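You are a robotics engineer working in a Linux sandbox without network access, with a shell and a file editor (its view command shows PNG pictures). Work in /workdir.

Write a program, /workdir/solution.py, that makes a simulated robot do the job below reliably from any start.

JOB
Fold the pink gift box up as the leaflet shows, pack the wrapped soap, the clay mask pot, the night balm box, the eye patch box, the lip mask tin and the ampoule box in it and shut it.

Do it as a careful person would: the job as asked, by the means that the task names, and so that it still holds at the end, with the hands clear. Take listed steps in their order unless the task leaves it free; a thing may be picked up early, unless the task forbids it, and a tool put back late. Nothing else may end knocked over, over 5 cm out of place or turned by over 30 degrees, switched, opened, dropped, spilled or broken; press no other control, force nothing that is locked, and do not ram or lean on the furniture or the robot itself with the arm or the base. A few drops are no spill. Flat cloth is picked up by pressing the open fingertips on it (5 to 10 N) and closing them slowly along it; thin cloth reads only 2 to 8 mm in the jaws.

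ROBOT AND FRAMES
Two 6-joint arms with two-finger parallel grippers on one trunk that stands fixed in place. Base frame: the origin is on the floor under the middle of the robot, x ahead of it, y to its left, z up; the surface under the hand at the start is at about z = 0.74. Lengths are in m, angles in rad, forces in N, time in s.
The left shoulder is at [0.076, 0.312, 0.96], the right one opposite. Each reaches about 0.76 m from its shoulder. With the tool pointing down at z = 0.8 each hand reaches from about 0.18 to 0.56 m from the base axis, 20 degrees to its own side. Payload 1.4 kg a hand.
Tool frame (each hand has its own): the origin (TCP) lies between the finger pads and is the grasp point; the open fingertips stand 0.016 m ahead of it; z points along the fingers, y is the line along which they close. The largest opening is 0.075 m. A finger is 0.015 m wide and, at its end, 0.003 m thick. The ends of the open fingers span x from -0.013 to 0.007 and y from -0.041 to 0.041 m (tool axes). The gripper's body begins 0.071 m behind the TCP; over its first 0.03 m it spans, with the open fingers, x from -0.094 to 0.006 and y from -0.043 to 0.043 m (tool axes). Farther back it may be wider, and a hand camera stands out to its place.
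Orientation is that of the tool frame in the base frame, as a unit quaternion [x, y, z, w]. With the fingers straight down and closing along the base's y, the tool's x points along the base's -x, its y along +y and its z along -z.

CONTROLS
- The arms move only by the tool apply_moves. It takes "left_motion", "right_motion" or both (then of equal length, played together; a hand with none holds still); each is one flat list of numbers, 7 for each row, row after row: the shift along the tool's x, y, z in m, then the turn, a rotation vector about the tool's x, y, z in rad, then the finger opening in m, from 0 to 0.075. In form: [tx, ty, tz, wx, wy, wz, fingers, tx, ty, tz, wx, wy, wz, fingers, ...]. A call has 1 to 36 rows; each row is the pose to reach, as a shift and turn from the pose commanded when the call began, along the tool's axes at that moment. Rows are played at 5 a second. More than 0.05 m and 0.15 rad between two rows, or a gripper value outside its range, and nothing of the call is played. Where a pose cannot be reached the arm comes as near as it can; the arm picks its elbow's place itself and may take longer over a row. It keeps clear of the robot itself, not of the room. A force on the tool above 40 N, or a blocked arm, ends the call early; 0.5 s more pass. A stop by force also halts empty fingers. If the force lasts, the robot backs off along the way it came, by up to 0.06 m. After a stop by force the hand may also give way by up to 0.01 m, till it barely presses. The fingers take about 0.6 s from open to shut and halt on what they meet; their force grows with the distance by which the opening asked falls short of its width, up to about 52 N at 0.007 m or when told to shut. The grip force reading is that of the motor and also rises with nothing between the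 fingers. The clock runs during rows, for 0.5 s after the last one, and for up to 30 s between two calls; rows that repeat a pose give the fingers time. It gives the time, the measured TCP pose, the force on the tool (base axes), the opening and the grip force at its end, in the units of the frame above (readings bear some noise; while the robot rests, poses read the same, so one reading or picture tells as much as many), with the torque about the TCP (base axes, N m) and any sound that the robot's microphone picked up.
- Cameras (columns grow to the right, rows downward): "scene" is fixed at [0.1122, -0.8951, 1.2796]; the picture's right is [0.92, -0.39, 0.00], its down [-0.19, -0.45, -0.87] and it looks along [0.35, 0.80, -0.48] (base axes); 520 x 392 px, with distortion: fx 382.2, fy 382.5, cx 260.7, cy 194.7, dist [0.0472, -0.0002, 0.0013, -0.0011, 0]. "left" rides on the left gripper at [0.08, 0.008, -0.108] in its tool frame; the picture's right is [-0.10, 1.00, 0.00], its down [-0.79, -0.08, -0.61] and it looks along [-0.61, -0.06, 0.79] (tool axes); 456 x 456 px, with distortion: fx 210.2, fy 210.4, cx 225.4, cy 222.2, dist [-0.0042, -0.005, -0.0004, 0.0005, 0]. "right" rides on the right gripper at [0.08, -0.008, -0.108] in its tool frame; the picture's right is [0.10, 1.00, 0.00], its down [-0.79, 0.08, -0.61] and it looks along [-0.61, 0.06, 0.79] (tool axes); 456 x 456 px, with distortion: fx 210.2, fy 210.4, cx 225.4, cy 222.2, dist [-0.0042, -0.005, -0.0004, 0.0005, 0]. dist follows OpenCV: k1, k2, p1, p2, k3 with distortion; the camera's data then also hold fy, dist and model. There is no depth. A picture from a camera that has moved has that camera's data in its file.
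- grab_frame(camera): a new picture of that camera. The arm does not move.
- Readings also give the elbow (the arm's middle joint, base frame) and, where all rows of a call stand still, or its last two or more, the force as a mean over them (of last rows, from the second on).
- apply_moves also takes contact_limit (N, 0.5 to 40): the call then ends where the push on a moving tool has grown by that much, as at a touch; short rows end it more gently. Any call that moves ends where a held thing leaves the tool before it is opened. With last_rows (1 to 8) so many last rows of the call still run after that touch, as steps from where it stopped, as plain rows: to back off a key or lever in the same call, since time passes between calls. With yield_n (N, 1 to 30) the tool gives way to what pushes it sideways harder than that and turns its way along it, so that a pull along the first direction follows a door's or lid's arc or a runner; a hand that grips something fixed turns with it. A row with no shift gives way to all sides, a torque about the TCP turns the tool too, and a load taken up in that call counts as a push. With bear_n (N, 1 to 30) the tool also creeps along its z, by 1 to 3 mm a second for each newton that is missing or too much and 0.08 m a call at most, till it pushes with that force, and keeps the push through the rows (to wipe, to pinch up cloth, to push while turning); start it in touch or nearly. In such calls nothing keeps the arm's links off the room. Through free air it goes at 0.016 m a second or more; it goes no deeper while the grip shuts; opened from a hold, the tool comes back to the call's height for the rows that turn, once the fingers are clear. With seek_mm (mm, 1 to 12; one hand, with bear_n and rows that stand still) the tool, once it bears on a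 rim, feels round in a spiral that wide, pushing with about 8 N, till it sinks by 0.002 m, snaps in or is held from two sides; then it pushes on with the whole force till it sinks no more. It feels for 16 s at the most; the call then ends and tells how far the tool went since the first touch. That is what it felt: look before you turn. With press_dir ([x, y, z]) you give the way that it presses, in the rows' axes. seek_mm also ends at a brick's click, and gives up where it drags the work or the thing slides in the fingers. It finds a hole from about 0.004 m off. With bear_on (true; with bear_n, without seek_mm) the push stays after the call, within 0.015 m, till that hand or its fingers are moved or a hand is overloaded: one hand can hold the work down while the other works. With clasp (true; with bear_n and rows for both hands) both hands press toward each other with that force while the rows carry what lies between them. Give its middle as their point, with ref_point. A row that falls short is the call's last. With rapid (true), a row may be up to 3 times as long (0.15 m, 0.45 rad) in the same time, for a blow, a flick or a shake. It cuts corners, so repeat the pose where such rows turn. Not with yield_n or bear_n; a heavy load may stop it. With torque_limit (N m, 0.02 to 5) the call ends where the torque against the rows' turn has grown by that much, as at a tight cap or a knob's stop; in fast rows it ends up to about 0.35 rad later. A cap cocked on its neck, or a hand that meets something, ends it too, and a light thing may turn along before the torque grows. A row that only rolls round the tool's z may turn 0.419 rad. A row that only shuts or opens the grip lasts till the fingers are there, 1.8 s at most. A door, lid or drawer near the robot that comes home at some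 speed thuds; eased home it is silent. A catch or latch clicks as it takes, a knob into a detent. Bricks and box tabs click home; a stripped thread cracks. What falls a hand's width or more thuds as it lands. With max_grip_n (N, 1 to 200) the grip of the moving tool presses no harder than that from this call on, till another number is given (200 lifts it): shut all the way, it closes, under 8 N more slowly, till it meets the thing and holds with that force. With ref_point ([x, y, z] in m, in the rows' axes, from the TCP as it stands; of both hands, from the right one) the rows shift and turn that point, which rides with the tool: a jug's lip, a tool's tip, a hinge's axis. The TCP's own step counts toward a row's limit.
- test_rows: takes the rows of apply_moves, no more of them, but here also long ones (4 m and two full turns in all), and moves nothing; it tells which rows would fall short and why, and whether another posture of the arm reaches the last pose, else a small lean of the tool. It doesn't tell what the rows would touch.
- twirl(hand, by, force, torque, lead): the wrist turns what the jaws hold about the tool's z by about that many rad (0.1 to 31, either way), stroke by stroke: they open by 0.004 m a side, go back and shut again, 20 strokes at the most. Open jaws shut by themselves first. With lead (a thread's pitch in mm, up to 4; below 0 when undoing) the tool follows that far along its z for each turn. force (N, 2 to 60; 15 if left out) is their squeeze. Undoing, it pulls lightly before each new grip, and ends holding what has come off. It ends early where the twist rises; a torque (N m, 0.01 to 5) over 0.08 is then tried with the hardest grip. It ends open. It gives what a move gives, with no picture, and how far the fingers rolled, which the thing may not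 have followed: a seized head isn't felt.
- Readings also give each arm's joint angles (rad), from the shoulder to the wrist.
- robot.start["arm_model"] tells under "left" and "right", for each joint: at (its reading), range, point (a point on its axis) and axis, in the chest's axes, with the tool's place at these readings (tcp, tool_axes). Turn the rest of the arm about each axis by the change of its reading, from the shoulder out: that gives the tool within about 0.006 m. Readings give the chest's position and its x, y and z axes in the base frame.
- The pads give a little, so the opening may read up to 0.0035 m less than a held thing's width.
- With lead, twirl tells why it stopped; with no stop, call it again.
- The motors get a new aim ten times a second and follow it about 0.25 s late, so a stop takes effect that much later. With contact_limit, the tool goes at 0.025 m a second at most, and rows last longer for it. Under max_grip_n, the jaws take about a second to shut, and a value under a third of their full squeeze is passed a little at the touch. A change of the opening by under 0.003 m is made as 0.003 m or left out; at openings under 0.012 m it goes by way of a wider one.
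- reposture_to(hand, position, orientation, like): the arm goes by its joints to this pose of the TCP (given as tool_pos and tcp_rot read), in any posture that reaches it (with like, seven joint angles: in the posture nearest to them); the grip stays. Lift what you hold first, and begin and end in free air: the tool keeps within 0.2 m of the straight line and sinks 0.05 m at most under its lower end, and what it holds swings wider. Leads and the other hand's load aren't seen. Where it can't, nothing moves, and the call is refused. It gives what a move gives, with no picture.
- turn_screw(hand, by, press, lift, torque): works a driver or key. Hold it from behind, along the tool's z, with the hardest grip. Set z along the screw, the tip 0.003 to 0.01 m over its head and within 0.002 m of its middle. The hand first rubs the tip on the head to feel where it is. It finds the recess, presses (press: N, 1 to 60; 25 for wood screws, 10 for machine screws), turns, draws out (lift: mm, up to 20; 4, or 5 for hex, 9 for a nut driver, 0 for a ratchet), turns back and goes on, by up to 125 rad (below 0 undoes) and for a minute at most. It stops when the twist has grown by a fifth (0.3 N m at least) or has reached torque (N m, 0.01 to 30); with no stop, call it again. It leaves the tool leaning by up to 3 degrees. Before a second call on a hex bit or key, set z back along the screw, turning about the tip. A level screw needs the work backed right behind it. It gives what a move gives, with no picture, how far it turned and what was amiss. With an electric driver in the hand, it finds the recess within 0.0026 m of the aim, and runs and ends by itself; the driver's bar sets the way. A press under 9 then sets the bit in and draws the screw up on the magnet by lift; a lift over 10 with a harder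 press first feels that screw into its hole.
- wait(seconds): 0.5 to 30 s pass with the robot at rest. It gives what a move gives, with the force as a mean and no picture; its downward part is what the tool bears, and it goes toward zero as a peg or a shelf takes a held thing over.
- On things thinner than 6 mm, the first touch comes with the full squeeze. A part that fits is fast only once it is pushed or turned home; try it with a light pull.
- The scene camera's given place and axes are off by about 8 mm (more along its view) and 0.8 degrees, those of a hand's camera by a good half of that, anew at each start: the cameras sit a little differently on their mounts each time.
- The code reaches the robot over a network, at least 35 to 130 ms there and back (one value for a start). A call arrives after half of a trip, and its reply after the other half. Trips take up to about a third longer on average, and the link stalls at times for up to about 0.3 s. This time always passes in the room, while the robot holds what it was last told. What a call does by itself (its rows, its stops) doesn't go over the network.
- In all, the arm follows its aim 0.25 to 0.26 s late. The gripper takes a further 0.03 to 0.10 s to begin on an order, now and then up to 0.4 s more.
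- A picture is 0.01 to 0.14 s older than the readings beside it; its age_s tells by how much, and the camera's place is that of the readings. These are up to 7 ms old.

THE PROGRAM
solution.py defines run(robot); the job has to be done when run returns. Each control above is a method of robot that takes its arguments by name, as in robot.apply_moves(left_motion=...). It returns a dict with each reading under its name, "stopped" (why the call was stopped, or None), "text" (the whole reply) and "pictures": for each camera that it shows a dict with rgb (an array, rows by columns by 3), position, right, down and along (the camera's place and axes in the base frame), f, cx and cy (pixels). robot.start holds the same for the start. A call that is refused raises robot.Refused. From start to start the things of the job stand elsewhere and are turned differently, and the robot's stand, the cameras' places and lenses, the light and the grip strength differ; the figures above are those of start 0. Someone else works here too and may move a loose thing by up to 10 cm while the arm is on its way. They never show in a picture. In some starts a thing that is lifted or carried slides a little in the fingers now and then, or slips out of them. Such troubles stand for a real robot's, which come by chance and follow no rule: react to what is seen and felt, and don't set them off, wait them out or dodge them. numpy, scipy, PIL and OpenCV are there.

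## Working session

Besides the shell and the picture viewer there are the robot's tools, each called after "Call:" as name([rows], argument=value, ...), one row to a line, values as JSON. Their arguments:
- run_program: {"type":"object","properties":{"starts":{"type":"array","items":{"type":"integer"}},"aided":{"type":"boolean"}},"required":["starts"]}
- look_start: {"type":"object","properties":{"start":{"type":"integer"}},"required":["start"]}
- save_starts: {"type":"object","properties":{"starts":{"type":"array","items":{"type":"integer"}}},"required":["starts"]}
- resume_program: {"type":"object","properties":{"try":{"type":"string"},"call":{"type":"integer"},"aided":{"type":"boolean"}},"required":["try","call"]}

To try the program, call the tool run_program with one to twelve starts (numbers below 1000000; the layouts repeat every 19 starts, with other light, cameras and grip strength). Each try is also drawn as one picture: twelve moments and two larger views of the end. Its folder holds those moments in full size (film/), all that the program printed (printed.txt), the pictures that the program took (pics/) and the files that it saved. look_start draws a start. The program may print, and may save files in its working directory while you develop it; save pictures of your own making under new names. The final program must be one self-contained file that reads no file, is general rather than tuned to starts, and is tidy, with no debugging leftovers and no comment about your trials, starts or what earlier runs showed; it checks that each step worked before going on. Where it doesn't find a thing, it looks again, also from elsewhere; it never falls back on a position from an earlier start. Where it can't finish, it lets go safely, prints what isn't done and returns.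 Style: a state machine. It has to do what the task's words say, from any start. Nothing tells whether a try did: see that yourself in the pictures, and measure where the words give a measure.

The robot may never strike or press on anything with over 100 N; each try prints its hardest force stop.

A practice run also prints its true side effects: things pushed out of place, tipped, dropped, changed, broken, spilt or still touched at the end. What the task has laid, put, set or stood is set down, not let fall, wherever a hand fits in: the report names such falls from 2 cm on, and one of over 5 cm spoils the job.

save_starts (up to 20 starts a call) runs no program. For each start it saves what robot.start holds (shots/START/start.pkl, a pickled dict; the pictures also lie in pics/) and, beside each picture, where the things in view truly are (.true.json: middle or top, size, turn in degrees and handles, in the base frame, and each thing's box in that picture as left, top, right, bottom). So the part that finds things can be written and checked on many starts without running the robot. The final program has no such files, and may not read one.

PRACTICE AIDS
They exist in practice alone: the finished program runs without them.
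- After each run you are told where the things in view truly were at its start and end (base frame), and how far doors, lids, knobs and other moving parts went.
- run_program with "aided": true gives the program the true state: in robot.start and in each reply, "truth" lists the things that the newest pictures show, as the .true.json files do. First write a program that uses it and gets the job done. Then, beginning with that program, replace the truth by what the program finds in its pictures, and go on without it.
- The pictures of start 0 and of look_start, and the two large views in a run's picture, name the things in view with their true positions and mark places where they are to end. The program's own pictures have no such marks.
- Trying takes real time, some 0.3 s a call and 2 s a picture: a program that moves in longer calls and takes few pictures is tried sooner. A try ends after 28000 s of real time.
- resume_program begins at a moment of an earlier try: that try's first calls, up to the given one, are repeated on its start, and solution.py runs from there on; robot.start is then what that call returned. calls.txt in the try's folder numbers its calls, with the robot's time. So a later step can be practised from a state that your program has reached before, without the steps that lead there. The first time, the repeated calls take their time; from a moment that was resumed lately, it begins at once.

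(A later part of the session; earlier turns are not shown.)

```bash
cd /workdir/dev; cat p3_see.py p4_know.py
```

```text
# ---------------------------------------------------------------- pictures

PINK = 0.13                             # card is pinker than this, the table and greys are not
PINK_STEP = 0.55                        # from the table to the card
CORNER_SPLITS = np.cumsum([len(panel.corners) for panel in PANELS.values()])[:-1]


class View:
    """A picture with its camera."""

    def __init__(self, picture, camera="scene"):
        self.camera, self.gain = camera, np.eye(6)      # how the estimated errors move the camera
        R = np.column_stack([picture["right"], picture["down"], picture["along"]])
        self.pose = pose(Rotation.from_matrix(R).as_matrix(), picture["position"])
        self.given = self.pose
        self.pivot = self.pose[:3, 3]       # the point about which the pose is in doubt
        self.focal = np.array([picture["f"], picture.get("fy", picture["f"])])
        self.centre = np.array([picture["cx"], picture["cy"]])
        self.dist = np.array(picture.get("dist", np.zeros(5)), float)
        self.rgb = np.asarray(picture["rgb"])[..., :3]
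        logs = np.log(cv2.GaussianBlur(self.rgb.astype(np.float32), (0, 0), 0.7) + 4)
        self.light = logs.mean(2)
        self.pink = logs[..., 0] + logs[..., 2] - 2 * logs[..., 1]
        self.free = np.ones(self.light.shape, np.float32)   # 0 where the robot is in the way
        self.votes = None

    def hide(self, points, margin):
        """Leave out the part of the picture that a convex body covers."""
        hull = cv2.convexHull(self.project(points).round().astype(np.int32))
        cv2.fillConvexPoly(self.free, hull, 0)
        cv2.polylines(self.free, [hull], True, 0, 2 * margin)

    def project(self, points):
        local = (np.asarray(points, float) - self.pose[:3, 3]) @ self.pose[:3, :3]
        depth = np.maximum(local[..., 2], 0.01)
        x, y = local[..., 0] / depth, local[..., 1] / depth
        k1, k2, p1, p2, _ = self.dist
        r2 = np.minimum(x * x + y * y, 2.5)
        grow = 1 + k1 * r2 + k2 * r2 * r2
        bent = np.stack([x * grow + 2 * p1 * x * y + p2 * (r2 + 2 * x * x),
                         y * grow + 2 * p2 * x * y + p1 * (r2 + 2 * y * y)], -1)
        return bent * self.focal + self.centre

    def rays(self, pixels):
        (fx, fy), (cx, cy) = self.focal, self.centre
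        flat = cv2.undistortPoints(np.asarray(pixels, float).reshape(-1, 1, 2),
                                   np.array([[fx, 0, cx], [0, fy, cy], [0, 0, 1]]), self.dist)
        return np.c_[flat[:, 0], np.ones(len(flat))] @ self.pose[:3, :3].T

    def slope(self, points, normals):
        """How far each point moves along a picture direction for a step along x, y, z."""
        local = (points - self.pose[:3, 3]) @ self.pose[:3, :3]
        across = normals * self.focal / local[:, 2:]
        along = -(across * local[:, :2]).sum(1) / local[:, 2]
        return np.c_[across, along] @ self.pose[:3, :3].T

    def cover(self, box):
        """How well the box covers what is pink, and leaves the table bare."""
        if self.votes is None:
            votes = np.interp(self.pink, [-0.15, -0.07, 0.14, 0.24], [-1, -0.3, -0.3, 1])
            self.votes = (votes * self.free)[::2, ::2].astype(np.float32)
        mask = np.zeros(self.votes.shape, np.uint8)
        corners = (self.project(box.corners()) * 4).round().astype(np.int32)
        for polygon in np.split(corners, CORNER_SPLITS):
            cv2.fillConvexPoly(mask, polygon, 1, shift=3)
        return float(self.votes[mask > 0].sum())

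    def correct(self, twist):
        self.pose = twisted(self.given, twist, self.pivot)

    @staticmethod
    def read(image, pixels):
        """Values of an image at pixels; 0 outside of it."""
        where = np.asarray(pixels, np.float32)
        flat = where.reshape(-1, 2)
        flat = np.vstack([flat, np.zeros((-len(flat) % 1024 or 1024, 2), np.float32)])
        values = cv2.remap(image, flat.reshape(-1, 1024, 2), None, cv2.INTER_LINEAR)
        return values.ravel()[:where.size // 2].reshape(where.shape[:-1])

    def across(self, image, pixels, normals, offsets):
        """Profiles of an image across edges, smoothed along them."""
        lines = pixels[:, None] + offsets[None, :, None] * normals[:, None]
        beside = normals[:, None, ::-1] * [1, -1]
        return sum(self.read(image, lines + k * beside) for k in (-1.5, 0, 1.5)) / 3


def spaced(a, b, spacing=0.006):
    count = int(np.linalg.norm(b - a) / spacing)
    return [a + (b - a) * (i + 1) / (count + 1) for i in range(count)]


def blank_marks():
    """Points round each panel, and points on the creases and slits, which show as lines while
    the card is flat there. For each: its panel, the panel across the line or -1, its place in
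    the flat blank and its outward direction."""
    names, marks = list(PANELS), []
    for k, (name, panel) in enumerate(PANELS.items()):
        for a, b, n in zip(panel.corners, np.roll(panel.corners, -1, 0), panel.normals):
            marks += [(k, -1, p, n) for p in spaced(a, b)]
            if name not in ("floor", "top", "inner") and n @ panel.out < -0.99:
                marks += [(k, names.index(panel.parent), p, n) for p in spaced(a, b)]
            elif "ear" in name and n[0] * a[0] < -0.09:
                marks += [(k, names.index(name.split()[1]), p + 0.00075 * n, n)
                          for p in spaced(a, b, 0.004)]
    return [np.array(column) for column in zip(*marks)]


MARKS = blank_marks()


class Edges:
    """The box's edges and lines as a camera should see them."""

    def __init__(self, view, box):
        frames = box.frames()
        owner, other, flat, outward = MARKS
        placed = np.array(list(frames.values()))
        T, line = placed[owner], other >= 0
        points = np.einsum("nij,nj->ni", T[:, :3, :3], flat) + T[:, :3, 3]
        outward, faces = np.einsum("nij,nj->ni", T[:, :3, :3], outward), T[:, :3, 2]
        pixels = view.project(points)
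        along = view.project(points + 0.001 * np.cross(faces, outward)) - pixels
        normals = along[:, ::-1] * [1, -1] / (np.linalg.norm(along, axis=1)[:, None] + 1e-9)
        slope = view.slope(points, normals)
        sign = np.where((slope * outward).sum(1) < 0, -1, 1)[:, None]
        normals, slope = normals * sign, slope * sign
        side = np.where(line[:, None], view.pose[:3, 3] - points, slope)
        points = points + 0.5 * CARD * faces * np.sign((side * faces).sum(1))[:, None]
        seen = ((view.read(view.free, pixels) > 0.99) & (np.linalg.norm(along, axis=1) > 0.08)
                & ((points - view.pose[:3, 3]) @ view.pose[:3, 2] > 0.03)
                & (~line | (np.abs(T - placed[other]).max((1, 2)) < 0.08)))
        owner, other, line = owner[seen], other[seen], line[seen]
        points, pixels, normals = points[seen], pixels[seen], normals[seen]
        inner, outer, beyond = (
            first_hit(frames, view.pose[:3, 3], view.rays(pixels + k * normals))
            if len(pixels) else owner for k in (-1.5, 1.5, 5.0))
        level = (outer >= 0) & (np.abs((placed[outer, :3, 2] * placed[owner, :3, 2]).sum(1)) > 0.95)
        keep = np.where(line, beyond == other,
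                        (inner == owner) & ~level & ((outer < 0) == (beyond < 0)))
        self.owner, self.points, self.normals = owner[keep], points[keep], normals[keep]
        self.line, self.outline = line[keep], (~line & (outer < 0))[keep]
        self.view, self.frames, self.pixels = view, frames, view.project(self.points)

    def strengths(self, reach):
        """How much the picture looks like each edge, at offsets up to reach pixels."""
        view = self.view
        offsets = np.arange(-reach - 4, reach + 4.1, 0.5)
        pink, light, free = (view.across(image, self.pixels, self.normals, offsets)
                             for image in (view.pink, view.light, view.free))
        count = len(offsets) - 16

        def near(values, first, last):
            return sum(values[:, 8 + k:8 + k + count] for k in range(first, last + 1)) / (
                last - first + 1)
        inside, outside = near(pink, -6, -2), near(pink, 2, 6)
        outline = (near(pink, -4, -1) - near(pink, 1, 4)) / PINK_STEP
        outline *= (inside > PINK) & (outside < PINK)
        outline *= near(light, 2, 6) > near(light, -6, -2) - 0.45
        step = [near(v, -3, -1) - near(v, 1, 3) - (near(v, -6, -4) - near(v, -3, -1)
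                + near(v, 1, 3) - near(v, 4, 6)) * 2 / 3 for v in (light, pink)]
        fold = np.minimum(np.hypot(step[0] / 0.2, step[1] / 0.4), 1.2)
        line = np.tanh((near(light, -8, -5) + near(light, 5, 8) - 2 * near(light, -2, 2)) / 0.12)
        on_card = np.minimum(inside, outside) > PINK
        strength = np.where(self.outline[:, None], outline,
                            np.where(self.line[:, None], line, fold) * on_card)
        return offsets[8:-8], strength * (near(free, -8, 8) > 0.99)

    def match(self, reach):
        """For each edge the offset at which the picture shows it, and how surely."""
        offsets, strength = self.strengths(reach)
        best = np.argmax(strength * np.exp(-0.5 * (offsets / reach) ** 2), 1)
        rows = np.arange(len(best))
        for _ in range(2):
            best = np.clip(best, 1, len(offsets) - 2)
            best += np.argmax([strength[rows, best + k] for k in (-1, 0, 1)], 0) - 1
        best = np.clip(best, 1, len(offsets) - 2)
        a, b, c = (strength[rows, best + k] for k in (-1, 0, 1))
        peak = np.clip(0.5 * (a - c) / np.minimum(a - 2 * b + c, -1e-6), -1, 1)
        sure = np.clip((b - 0.25) / 0.3, 0, 1) * np.where(self.outline, 1.0, 0.5)
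        return offsets[best] + 0.5 * peak, sure

    def evidence(self):
        """How well the edges are borne out where they are expected."""
        best = np.clip(self.strengths(2)[1].max(1, initial=0), 0, 1)
        return float((best - 0.3)[~self.line].sum())

    def slopes(self, box, creases):
        """How the edges move in the picture with the box's x, y, yaw and creases,
        and with the camera."""
        slope = self.view.slope(self.points, self.normals)
        columns = [slope[:, 0], slope[:, 1],
                   np.cross(self.points - [box.x, box.y, 0], slope)[:, 2]]
        for name in creases:
            T, panel = self.frames[name], PANELS[name]
            moves = CARRIES[name][self.owner]
            lever = np.cross(self.points - carry(T, panel.hinge), slope)
            columns.append(moves * (lever @ (T[:3, :3] @ panel.axis)))
        return np.column_stack(columns), -np.c_[slope, np.cross(self.points - self.view.pivot, slope)]


def robust_step(J, miss, sure, prior, offset, reach):
    """Least-squares step that heeds stray matches less and less."""
    step = np.zeros(len(prior))
    for scale in np.geomspace(reach, max(0.2 * reach, 0.7), 5):
        weight = sure / (1 + ((miss - J @ step) / scale) ** 2) ** 2
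        normal = (J.T * weight) @ J + prior
        step = np.linalg.solve(normal, J.T @ (weight * miss) - prior @ offset)
    return step, normal, weight


def finger_outline(width):
    """The fingers' outline as the hand's camera sees it: points in the tool frame, the
    direction of the outline there, and on which side the background is."""
    outer, inner = np.arange(0.009, -0.05, -0.004), np.arange(0.009, -0.03, -0.004)
    thick = np.interp(-outer, [-0.0098, 0.0135, 0.05], [0.002, 0.0061, 0.0211])
    pad = np.interp(-inner, [-0.0098, 0.002, 0.03], [-0.0004, -0.0002, 0.0017])
    lines, sides = [], []
    for s in (1, -1):
        lines += [np.c_[np.full(len(outer), 0.007), s * (width / 2 + thick), outer],
                  np.c_[0.93 * inner - 0.0163, s * (width / 2 + pad), inner]]
        sides += [s] * len(outer) + [-s] * len(inner)
    return np.vstack(lines), np.vstack([np.gradient(a, axis=0) for a in lines]), np.array(sides)


def fit_mount(picture, tool, width):
    """How the camera truly sits on the hand, from the fingers in its picture: a twist in the
    tool frame, and the share of their outline that was found."""
    view = View(picture)
    view.pose = view.given = inverse(tool) @ view.pose
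    view.pivot = view.given[:3, 3]
    bright = np.exp(view.light / 2)
    points, along, sides = finger_outline(width)
    prior, twist = np.diag(np.repeat([0.004, 0.007], 3) ** -2.0), np.zeros(6)
    for reach in (18, 10, 6, 3, 3):
        pixels = view.project(points)
        normals = (view.project(points + 0.1 * along) - pixels)[:, ::-1] * [1, -1]
        normals *= (np.sign(normals[:, 0]) * sides / np.linalg.norm(normals, axis=1))[:, None]
        offsets = np.arange(-reach - 2, reach + 2.1, 0.25)
        line = view.across(bright, pixels, normals, offsets)
        rise = line[:, 16:] + line[:, 12:-4] - line[:, 4:-12] - line[:, :-16]
        slope = view.slope(points, normals)
        step, _, weight = robust_step(
            -np.c_[slope, np.cross(points - view.pivot, slope)], offsets[8:-8][rise.argmax(1)],
            np.clip(rise.max(1) / 3 - 0.3, 0, 1), prior, twist, reach)
        twist += step
        view.correct(twist)
    return twist, float(weight.mean())


def hide_gripper(view, tool, width):
    """Leave a hand's own gripper out of its camera's picture."""
    for s in (1, -1):
        finger = np.array([[0.007, 0.002, 0.016], [-0.004, -0.001, 0.016], [0.007, 0.024, -0.056],
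                           [-0.05, 0.0, -0.035], [0.007, 0.0, -0.056]])
        view.hide(carry(tool, (finger + [0, width / 2, 0]) * [1, s, 1]), 4)
    view.hide(carry(tool, [[0.007, y, z] for y in (-0.2, 0.2) for z in (-0.055, -0.13)]), 4)


# ---------------------------------------------------------------- what is known

SLOT = {name: k for k, name in enumerate(["x", "y", "yaw"] + CREASES)}
OWN = len(SLOT)
ERRORS = {"left": slice(OWN, OWN + 9), "right": slice(OWN + 9, OWN + 18),
          "scene": slice(OWN + 18, OWN + 24)}
VIEW_DOUBT = np.repeat([0.0012, 0.005], 3)      # what is left of a camera's error in each picture


def choices(step=4.0, **ranges):
    """All the ways that creases may stand, from ranges in degrees."""
    found = [{}]
    for name, (low, high) in ranges.items():
        angles = np.radians(np.linspace(low, high, int((high - low) / step) + 2))
        found = [folds | {name.replace("_", " "): angle} for folds in found for angle in angles]
    return found


class Estimate:
    """The box's place and creases, each arm's errors (offsets of its joints and its base) and
    the error of the scene camera's pose, with their covariance."""

    def __init__(self):
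        arm = np.diag(np.r_[np.radians([0.5, 0.4, 0.4, 3.0, 1.8, 1.8]), 0.004, 0.004, 0.004])
        arm[6, 3] = 0.25 * arm[3, 3]        # the wrist's offset is made up for at the base
        self.mean = np.zeros(OWN + 24)
        self.cov = block_diag(np.eye(3), 1e-5 * np.eye(OWN - 3), arm @ arm.T, arm @ arm.T,
                              np.diag(np.repeat([0.008, 0.014], 3) ** 2))

    @staticmethod
    def box_of(state):
        return Box(*state[:3], dict(zip(CREASES, state[3:OWN])))

    @property
    def box(self):
        return self.box_of(self.mean)

    def angle(self, crease):
        return math.degrees(self.mean[SLOT[crease]])

    def doubt(self, name):
        return math.sqrt(self.cov[SLOT[name], SLOT[name]])

    def assume(self, name, value, doubt):
        k = SLOT[name]
        self.cov[k], self.cov[:, k] = 0, 0
        self.mean[k], self.cov[k, k] = value, doubt ** 2

    def loosen(self, doubt, *names):
        for name in names:
            self.cov[SLOT[name], SLOT[name]] += doubt ** 2

    def disturb(self, doubt):
        """The box may have moved by about that much."""
        self.loosen(doubt, "x", "y")
        self.loosen(5 * doubt, "yaw")

    def place(self, box, doubt):
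        for name, value, scale in (("x", box.x, 1), ("y", box.y, 1), ("yaw", box.yaw, 5)):
            self.assume(name, value, scale * doubt)

    @staticmethod
    def arm_gain(J):
        """How an arm's errors move its tool."""
        return np.c_[J, np.eye(6)[:, :3]]

    def arm_error(self, hand, J):
        return self.arm_gain(J) @ self.mean[ERRORS[hand]]

    def search(self, views, box, reach, groups=()):
        """Slide and turn the box, and try the creases' choices, till it covers the pink best."""
        def cover(box):
            return sum(view.cover(box) for view in views)
        for step in np.geomspace(max(reach / 2, 0.004), 0.002, 4):
            for group in groups if step > 0.003 else ():
                box = max((box.folded(folds) for folds in group), key=cover)
            best = cover(box)
            for _ in range(8):
                moves = [box.moved(box.x + dx, box.y + dy, box.yaw + 6 * da) for dx, dy, da
                         in step * np.vstack([np.eye(3), -np.eye(3)])]
                moves += [box.turned(side * 6 * step, [0, v, 0])
                          for side in (1, -1) for v in (0.12, -0.15)]
                scores = [cover(moved) for moved in moves]
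                if max(scores) <= best:
                    break
                box, best = moves[int(np.argmax(scores))], max(scores)
        return box

    def refine(self, views, state, reaches, without=()):
        """Fit everything to the edges in the pictures, from a first guess. It gives the state
        with each view's own error, its information, and each view's matches."""
        size = len(self.mean)
        prior = block_diag(np.linalg.inv(self.cov), *[np.diag(VIEW_DOUBT ** -2.0)] * len(views))
        centre = np.r_[self.mean, np.zeros(6 * len(views))]
        state = np.r_[state, centre[len(state):]]
        left_out = sum((CARRIES[name] for name in without), np.zeros(len(PANELS), int)) > 0
        gains = [np.zeros((6, len(state))) for _ in views]
        for k, (view, gain) in enumerate(zip(views, gains)):
            gain[:, ERRORS[view.camera]] = view.gain
            gain[:, size + 6 * k:size + 6 * k + 6] = np.eye(6)
        for reach in reaches:
            box, rows, misses, weights, edges = self.box_of(state), [], [], [], []
            for view, gain in zip(views, gains):
                view.correct(gain @ state)
                seen = Edges(view, box)
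                miss, sure = seen.match(reach)
                own, camera = seen.slopes(box, CREASES)
                row = camera @ gain
                row[:, :OWN] = own
                rows.append(row)
                misses.append(miss)
                weights.append(0.5 * sure * ~left_out[seen.owner] * (~seen.line | (reach < 9)))
                edges.append(seen)
            step, information, weight = robust_step(
                np.vstack(rows), np.concatenate(misses), np.concatenate(weights),
                prior, state - centre, reach)
            state = state + step
        for view, gain in zip(views, gains):
            view.correct(gain @ state)
        found = 2 * weight[np.concatenate([seen.outline for seen in edges])]
        return state, information, found

    def update(self, views, groups=()):
        """Take in new pictures; each group lists the ways that some creases may stand now.
        It tells whether the pictures bear the box out, and only then keeps what they show."""
        for view in views:
            view.correct(view.gain @ self.mean[ERRORS[view.camera]])
        box = self.search(views, self.box, 2 * self.doubt("x"), groups)
        loose = [name for group in groups for name in group[0]]
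        for name in loose:
            self.assume(name, box.folds[name], 0.15)
        state = np.r_[box.x, box.y, box.yaw, self.mean[3:]]
        unsure = any(np.diag(self.cov)[ERRORS[view.camera]][3] > 4e-4 for view in views)
        state = self.refine(views, state, (24, 17, 12, 8, 5) if unsure else (10, 7, 5), loose)[0]
        for group in groups:
            box = self.box_of(state)
            boxes = sorted((box.folded(folds) for folds in group),
                           key=lambda box: -sum(view.cover(box) for view in views))[:40]
            box = max(boxes, key=lambda box: sum(
                Edges(view, box).evidence() + view.cover(box) / 12 for view in views))
            for name in group[0]:
                state[SLOT[name]] = self.mean[SLOT[name]] = box.folds[name]
        state, information, found = self.refine(views, state, (5, 4, 3, 3))
        self.agreement = found.sum() / (len(found) + 10)
        if self.agreement < 0.4:
            return False
        size = len(self.mean)
        self.mean, self.cov = state[:size], np.linalg.inv(information)[:size, :size]
        return True

    def find(self, view):
        """Look for the box anywhere on the table, in the scene picture."""
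        view.correct(self.mean[ERRORS["scene"]])
        x, y = np.meshgrid(np.arange(0.1, 0.85, 0.005), np.arange(-0.8, 0.5, 0.005))
        pink = view.read(view.pink, view.project(np.stack([x, y, np.full(x.shape, TABLE)], -1)))
        count, labels, stats, _ = cv2.connectedComponentsWithStats(
            cv2.erode((pink > 0.2).astype(np.uint8), np.ones((3, 3))))
        if count < 2:
            return False
        blob = labels == 1 + np.argmax(stats[1:, cv2.CC_STAT_AREA])
        middle = self.box.moved(0, 0, 0).corners().mean(0)
        boxes = []
        for yaw in np.radians(np.arange(-180, 180, 15)):
            off = turn(UP, yaw) @ middle
            boxes.append(self.box.moved(x[blob].mean() - off[0], y[blob].mean() - off[1], yaw))
        boxes = sorted(boxes, key=view.cover)[-8:]
        self.place(max((self.search([view], box, 0.05) for box in boxes), key=view.cover), 0.02)
        return True
```

```bash
cd /workdir/dev; cat p5_arm.py p5_room.py p6_rig.py
```

```text
# ---------------------------------------------------------------- the arms

STIFFNESS = np.array([180.0, 330.0, 160.0, 20.0, 10.0, 10.0])      # of the joints, N m per rad
FLEX = 0.00012                          # m per N that the links give, unseen by the motors
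ELBOW_RANGE = (0.6, 2.78)
SLAB = 0.185                            # low down, the hands keep ahead of the robot's base plate
BULK = np.array([[0.08, 0.0, -0.108], [-0.04, 0.05, -0.085], [-0.04, -0.05, -0.085],
                 [-0.04, 0.0, -0.17]])  # camera, ends of the fingers' rail and wrist


class Trouble(Exception):
    """A step can't be done as it was planned."""


class Halt(Trouble):
    """The robot didn't play a move to its end."""


class Arm:
    """Moves one hand along true tool poses."""

    def __init__(self, rig, hand):
        self.rig, self.hand = rig, hand
        self.kin = Kinematics(rig.robot.start, hand)
        self.aim = self.kin.home            # commanded pose, as the motors see it
        self.width = OPEN                   # commanded opening
        self.goal = self.kin.home           # true pose that was last asked for
        self.trim = np.zeros(3)             # makes up for the joints' friction and sag
        self.mounts = []                    # fits of how the camera sits on the hand

    def get(self, name):
        return self.rig.reading[f"{self.hand}_{name}"]

    def joints(self):
        return np.array(self.get("joint angles"))[Kinematics.JOINTS]

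    def read_pose(self):
        return pose(Rotation.from_quat(self.get("tcp_rot")).as_matrix(), self.get("tool_pos"))

    def error(self, q):
        """Twist from the pose that the motors tell to the true one."""
        return self.rig.estimate.arm_error(self.hand, self.kin.jacobian(q))

    def tool(self):
        T = self.read_pose()
        return twisted(T, self.error(self.joints()), T[:3, 3])

    def view(self, picture):
        """A picture of this hand's camera, placed as well as the fingers in it tell."""
        tool, width = self.read_pose(), self.get("gripper_width")
        if len(self.mounts) < 8:
            twist, share = fit_mount(picture, tool, width)
            if share > 0.7:
                self.mounts.append(twist)
        view = View(picture, self.hand)
        seat = inverse(tool) @ view.pose
        if self.mounts:
            seat = twisted(seat, np.median(self.mounts, 0), seat[:3, 3])
        view.pose = view.given = tool @ seat
        view.pivot, view.gain = tool[:3, 3], Estimate.arm_gain(self.kin.jacobian(self.joints()))
        hide_gripper(view, tool, width)
        return view

    def reaches(self, poses, spare=0.0):
        """Whether the arm can take a pose, or each of an array of them, with room to spare."""
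        poses = np.asarray(poses)
        q, (low, high) = self.kin.solve(poses), self.kin.range.T
        bulk = poses[..., :3, :3] @ BULK.T + poses[..., :3, 3:]
        clear = (bulk[..., 0, :] > SLAB + spare) | (bulk[..., 2, :] > TABLE + 0.16)
        return ((np.minimum(q - low, high - q).min(-1) > 0.08 + 5 * spare) & clear.all(-1)
                & (q[..., 2] > ELBOW_RANGE[0] + 16 * spare) & (q[..., 2] < ELBOW_RANGE[1] - 6 * spare)
                & (bulk[..., 2, :].min(-1) > TABLE + 0.035))

    def effort(self, poses):
        """How far the joints have to go to each pose."""
        return np.abs((self.kin.solve(poses) - self.joints()) * [2, 2, 2, 1, 1, 0.5]).sum(-1)

    def pressing(self, T, point, force):
        """The pose to ask for so that the tool stands at T while a force acts on it at a point."""
        q = self.kin.solve(T)
        give = self.kin.jacobian(q).T @ np.r_[force, np.cross(point - T[:3, 3], force)] / STIFFNESS
        return self.kin.forward(q - give) @ inverse(self.kin.forward(q)) @ T

    def touch(self, T):
        """Come down to about a pose, till the fingers stand on what is there."""
        self.move(shifted(T, 0.01 * UP), hold=1)
        self.settle()
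        free = self.get("force")[2]
        for depth in np.arange(0.001, 0.012, 0.002):
            self.move(shifted(T, -depth * UP), step=0.006)
            if self.get("force")[2] - free > 7:
                break
        self.trim = np.zeros(3)

    def bear(self, T, point, force):
        """Come down to a pose in which the fingers touch, and press with that force."""
        self.move(shifted(T, 0.012 * UP), hold=1)
        self.settle()
        self.lean(T, point, force)

    def lean(self, T, point, force):
        """From just over a pose in which the fingers touch, press with that force."""
        self.move(shifted(T, -0.003 * UP), self.pressing(T, point, force * UP), step=0.005, hold=1)
        for _ in range(3):
            if self.keep(None, force):
                break
            self.move(hold=1)

    def keep(self, T, force):
        """While pressing down, trim the aim towards that force and towards the place of a pose.
        It tells whether the force was right already."""
        softness = (self.kin.jacobian(self.joints())[2] ** 2 / STIFFNESS).sum() + FLEX
        missing = force + 2 - self.get("force")[2]          # the joints' friction reads as 2 N
        self.trim = self.trim - UP * np.clip(0.4 * missing * softness, -0.003, 0.003)
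        if T is not None:
            miss = (T[:3, 3] - self.tool()[:3, 3]) * [1, 1, 0]
            self.trim = self.trim + np.clip(0.7 * miss, -0.008, 0.008)
        return abs(missing) < 4.5

    def move(self, *path, width=None, step=0.04, turn_step=0.13, hold=0, **options):
        """Go through poses, each given alone or with a finger opening."""
        self.width = self.width if width is None else width
        rows = []
        before, opening = self.aim, self.width
        for item in path or [self.goal]:
            self.goal, self.width = item if isinstance(item, tuple) else (item, self.width)
            error = self.error(self.kin.solve(self.goal))
            after = twisted(self.goal, np.r_[self.trim, 0, 0, 0] - error, self.goal[:3, 3])
            count = max(1, math.ceil(max(np.array(apart(before, after)) / [step, turn_step])))
            rows += [(blend(before, after, t), opening + t * (self.width - opening))
                     for t in np.arange(1, count + 1) / count]
            before, opening = after, self.width
        rows += rows[-1:] * hold
        for first in range(0, len(rows), 36):
            self.play(rows[first:first + 36], options)

    def play(self, rows, options):
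        back, flat = inverse(self.aim), []
        for T, width in rows:
            D = back @ T
            flat += [*D[:3, 3], *rot_log(D[:3, :3]), min(max(width, 0.0), OPEN)]
        self.rig.call("apply_moves", **{self.hand + "_motion": [float(x) for x in flat]}, **options)
        self.aim = rows[-1][0]
        stopped = self.rig.reading["stopped"]
        if stopped or "out of reach" in self.rig.reading["text"]:
            for arm in self.rig.arms.values() if stopped else [self]:
                arm.resume()
            raise Halt(f"the {self.hand} hand was stopped: {stopped or 'out of reach'}")

    def resume(self):
        """After a stop the command is where the hand has got to."""
        self.aim, self.goal, self.trim = self.read_pose(), self.tool(), np.zeros(3)

    def settle(self, within=0.0015):
        """In free air, take out what the tool is off its goal."""
        for _ in range(2):
            miss = self.goal[:3, 3] - self.tool()[:3, 3]
            if np.linalg.norm(miss) > 0.02:
                goal = self.goal
                self.resume()
                self.move(goal, hold=1)
            elif np.linalg.norm(miss) > within:
                self.trim = self.trim + 0.8 * miss
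                self.move(hold=1)

    def travel(self, T, width=None):
        """Go to a pose by the joints, no lower than the way's lower end."""
        start, end = self.kin.solve([self.goal, T])
        lowest = min(self.goal[2, 3], T[2, 3])
        path = []
        for t in np.linspace(0, 1, int(np.abs(end - start).max() / 0.11) + 2)[1:]:
            between = self.kin.forward(start + t * (end - start))
            path.append(shifted(between, UP * max(0.0, lowest - between[2, 3])))
        self.trim = np.zeros(3)
        self.move(*path, width=width, step=0.048, turn_step=0.145, hold=1)

    def rise(self, height, **options):
        """Go straight up, or up and in where the arm is too short, till the tip is that high."""
        way = max(TABLE + height - carry(self.goal, TIP)[2], 0.0) * UP
        inward = unit((self.kin.base - self.goal[:3, 3]) * [1, 1, 0])
        poses = [shifted(self.goal, way + k * inward) for k in np.arange(0, 0.1, 0.01)]
        if way.any():
            self.move(poses[int(np.argmax(self.reaches(poses)))], **options)

    def let_go(self):
        """From wherever the hand is, open it, draw it back and point it down."""
        for _ in range(3):
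            try:
                self.resume()
                self.move(width=OPEN, hold=2, max_grip_n=200)
                back = shifted(self.goal, -0.05 * self.goal[:3, 2] + 0.01 * UP)
                tip = carry(back, TIP)
                tip[2] = max(tip[2], TABLE + 0.09)
                self.move(back if self.reaches(back) else self.goal,
                          tool_at(tip, axes(-UP, back[:3, 0] + 0.5 * back[:3, 2] * [1, 1, 0]
                                            * back[2, 0])))
                return
            except Halt:
                continue


# ---------------------------------------------------------------- the table

CELL = 0.005
GRID = np.stack(np.meshgrid(np.arange(0.0, 1.0, CELL), np.arange(-1.0, 0.7, CELL), [TABLE],
                            indexing="ij"), -1)[:, :, 0]


def distances(mask):
    """For each cell of the table's map, how far it is from the nearest cell outside a mask."""
    return cv2.distanceTransform(mask.astype(np.uint8), cv2.DIST_L2, 5) * CELL


class Room:
    """A map of where the table bears the box, and of what is in its way."""

    def __init__(self, table, things):
        self.inside, self.clear = distances(table), distances(~things)

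    @staticmethod
    def least(field, T, points):
        """The least value of a map under some points, for each of some motions."""
        where = T[:, :2, :3] @ np.asarray(points).T + T[:, :2, 3:] - GRID[0, 0, :2, None]
        i, j = np.clip((where / CELL).round().astype(int), 0,
                       np.array(field.shape)[:, None] - 1).swapaxes(0, 1)
        return field[i, j].min(1)

    def bears(self, T, points, spare):
        return self.least(self.inside, T, points) > spare if len(points) else True

    def passable(self, model, now, shifts):
        """Which shifts of x, y and yaw keep the box on the table and clear of other things."""
        corners = model.corners()
        outline = np.vstack([corners, (corners + np.roll(corners, 1, 0)) / 2])
        good = np.ones(len(shifts), bool)
        for field, points, least in ((self.inside, [[0, 0, 0], [0, -0.12, 0]], 0.05),
                                     (self.clear, outline, 0.02)):
            least = min(least, self.least(field, places(*now)[None], points)[0])
            for t in (1.0, 0.66, 0.33):
                good[good] = self.least(field, places(*(now + t * shifts[good]).T), points) >= least
        return good


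# ---------------------------------------------------------------- looking and making room

GAZE = np.array([0.024, 0.0, 0.156])    # middle of what a hand's camera sees best, tool frame


def heading(degrees):
    return np.array([math.cos(math.radians(degrees)), math.sin(math.radians(degrees)), 0.0])


def upright(degrees, tip_forward=0.0):
    """Fingers down with the camera side towards a heading, or tipped away from the camera."""
    return axes(-UP, heading(degrees)) @ turn([0, 1, 0], -math.radians(tip_forward))


def places(x, y, yaw):
    """Motions on the table, as an array of poses."""
    x, y, yaw = np.broadcast_arrays(x, y, yaw)
    T = np.tile(np.eye(4), x.shape + (1, 1))
    T[..., 0, 0], T[..., 0, 1], T[..., 0, 3] = np.cos(yaw), -np.sin(yaw), x
    T[..., 1, 0], T[..., 1, 1], T[..., 1, 3] = np.sin(yaw), np.cos(yaw), y
    return T


class Rig:
    """The robot with its newest reading, and what it knows of the box and the table."""

    def __init__(self, robot):
        self.robot, self.reading = robot, dict(robot.start)
        self.estimate, self.room = Estimate(), None
        self.arms = {hand: Arm(self, hand) for hand in HANDS}
        self.left, self.right = self.arms.values()

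    def call(self, name, **arguments):
        reply = getattr(self.robot, name)(**arguments)
        self.reading = self.reading | reply
        return reply

    def picture(self, camera):
        return self.call("grab_frame", camera=camera)["pictures"][camera]

    @property
    def box(self):
        return self.estimate.box

    @property
    def place(self):
        """Motion from the box at the origin to where it stands."""
        return places(*self.estimate.mean[:3])

    @property
    def model(self):
        """The box as it is folded now, at the origin."""
        return self.box.moved(0, 0, 0)

    def view(self, camera):
        picture = self.picture(camera)
        return View(picture) if camera == "scene" else self.arms[camera].view(picture)

    def face(self, arm, point, avoid=None):
        """Bring a hand's camera over a point, or as near to that as it gets."""
        inward = unit((arm.kin.base - point) * [1, 1, 0])
        ways = [(degrees, tip, back) for degrees in range(0, 360, 15) for tip in (0, 15, 30)
                for back in (0, 0.05, 0.1, 0.15, -0.05)]
        poses = np.array([tool_at(point + back * inward, upright(degrees, tip), GAZE)
                          for degrees, tip, back in ways])
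        cost = arm.effort(poses) + [0.02 * tip + 20 * abs(back) for _, tip, back in ways]
        if avoid is not None:
            cost += 5 * np.maximum(poses[:, :3, 0] @ avoid[:3, 0], 0)
        arm.travel(poses[np.argmin(cost + 100 * ~arm.reaches(poses))], OPEN)

    def look(self, arm, at=(0.0, 0.0), groups=()):
        """Look at the box from over a point of it, and from elsewhere if that doesn't do."""
        self.estimate.loosen(0.01, *CREASES)
        for attempt in range(3):
            arm.rise(0.12)
            self.face(arm, carry(self.box.frame(), [*at, 0.0]), arm.goal if attempt else None)
            views = [self.view(arm.hand), self.view("scene")]
            if attempt == 2:
                self.estimate.find(views[1])
            if self.estimate.update(views, groups):
                return
            self.estimate.disturb(0.02)
        raise Trouble("the box isn't seen as expected")

    def station(self, ways, footing=()):
        """See to it that the box stands where one of some ways of doing a step is in reach, and
        give its number, or None if there is no such place. A way lists (arm, poses) for the box
        at the origin; the points of footing have to lie over the table."""
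        shifts = np.array(np.meshgrid(np.arange(-0.2, 0.21, 0.01), np.arange(-0.3, 0.31, 0.02),
                                      np.radians(np.arange(-60, 61, 6)))).reshape(3, -1).T
        shifts = shifts[np.argsort(np.linalg.norm(shifts * [1, 1, 0.2], axis=1))]
        for _ in range(5):
            def workable(T, spare):
                return np.array([np.all([arm.reaches(T[:, None] @ np.array(poses), spare).all(1)
                                         for arm, poses in way], 0) for way in ways]
                                ) & self.room.bears(T, footing, spare)
            here = workable(self.place[None], 0.0)[:, 0]
            if here.any():
                return int(np.argmax(here))
            now = self.estimate.mean[:3]
            goals = now + shifts[self.room.passable(self.model, now, shifts)]
            for spare in (0.015, 0.008, 0.003):
                good = workable(places(*goals.T), spare).any(0)
                if good.any():
                    self.slide(goals[np.argmax(good)])
                    break
            else:
                break
        return None

    def slide(self, goal):
        """Move the box with two fingertips pressed on its floor."""
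        now = self.estimate.mean[:3]
        count = int(np.linalg.norm((goal - now) * [1, 1, 0.2]) / 0.012) + 2
        path = places(*np.linspace(now, goal, count).T)
        options = []
        for u, degrees, tip in itertools.product((0, -0.04, 0.04), range(0, 360, 15), (0, 15, 25)):
            point = np.array([u, 0.0, TABLE + CARD])
            T = tool_at(point, upright(degrees, tip))
            options += [(arm.effort(path[0] @ T) + 30 * abs(u) + 0.1 * tip + 3 * (arm is self.left),
                         arm, point, T) for arm in self.arms.values() if arm.reaches(path @ T).all()]
        if not options:
            raise Trouble("the box's floor is out of reach")
        _, arm, point, T = min(options, key=lambda option: option[0])
        arm.rise(0.09)
        arm.travel(shifted(path[0] @ T, 0.075 * UP), OPEN)
        arm.bear(path[0] @ T, carry(path[0], point), 10)
        drag = -5 * (goal - now) * [1, 1, 0] / max(np.linalg.norm((goal - now)[:2]), 0.01)
        for part in np.array_split(path, count // 8 + 1):
            arm.move(*[arm.pressing(P @ T, carry(P, point), 10 * UP + drag) for P in part])
            arm.keep(part[-1] @ T, 10)
        for _ in range(3):
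            if apart(path[-1] @ T, arm.tool())[0] > 0.006:
                arm.move(hold=1)
                arm.keep(path[-1] @ T, 10)
        arm.trim = arm.trim * UP
        arm.move(arm.pressing(path[-1] @ T, carry(path[-1], point), 8 * UP),
                 shifted(path[-1] @ T, 0.012 * UP), step=0.008)
        self.estimate.mean[:3] = goal
        self.estimate.disturb(0.01)
        self.look(arm)
```

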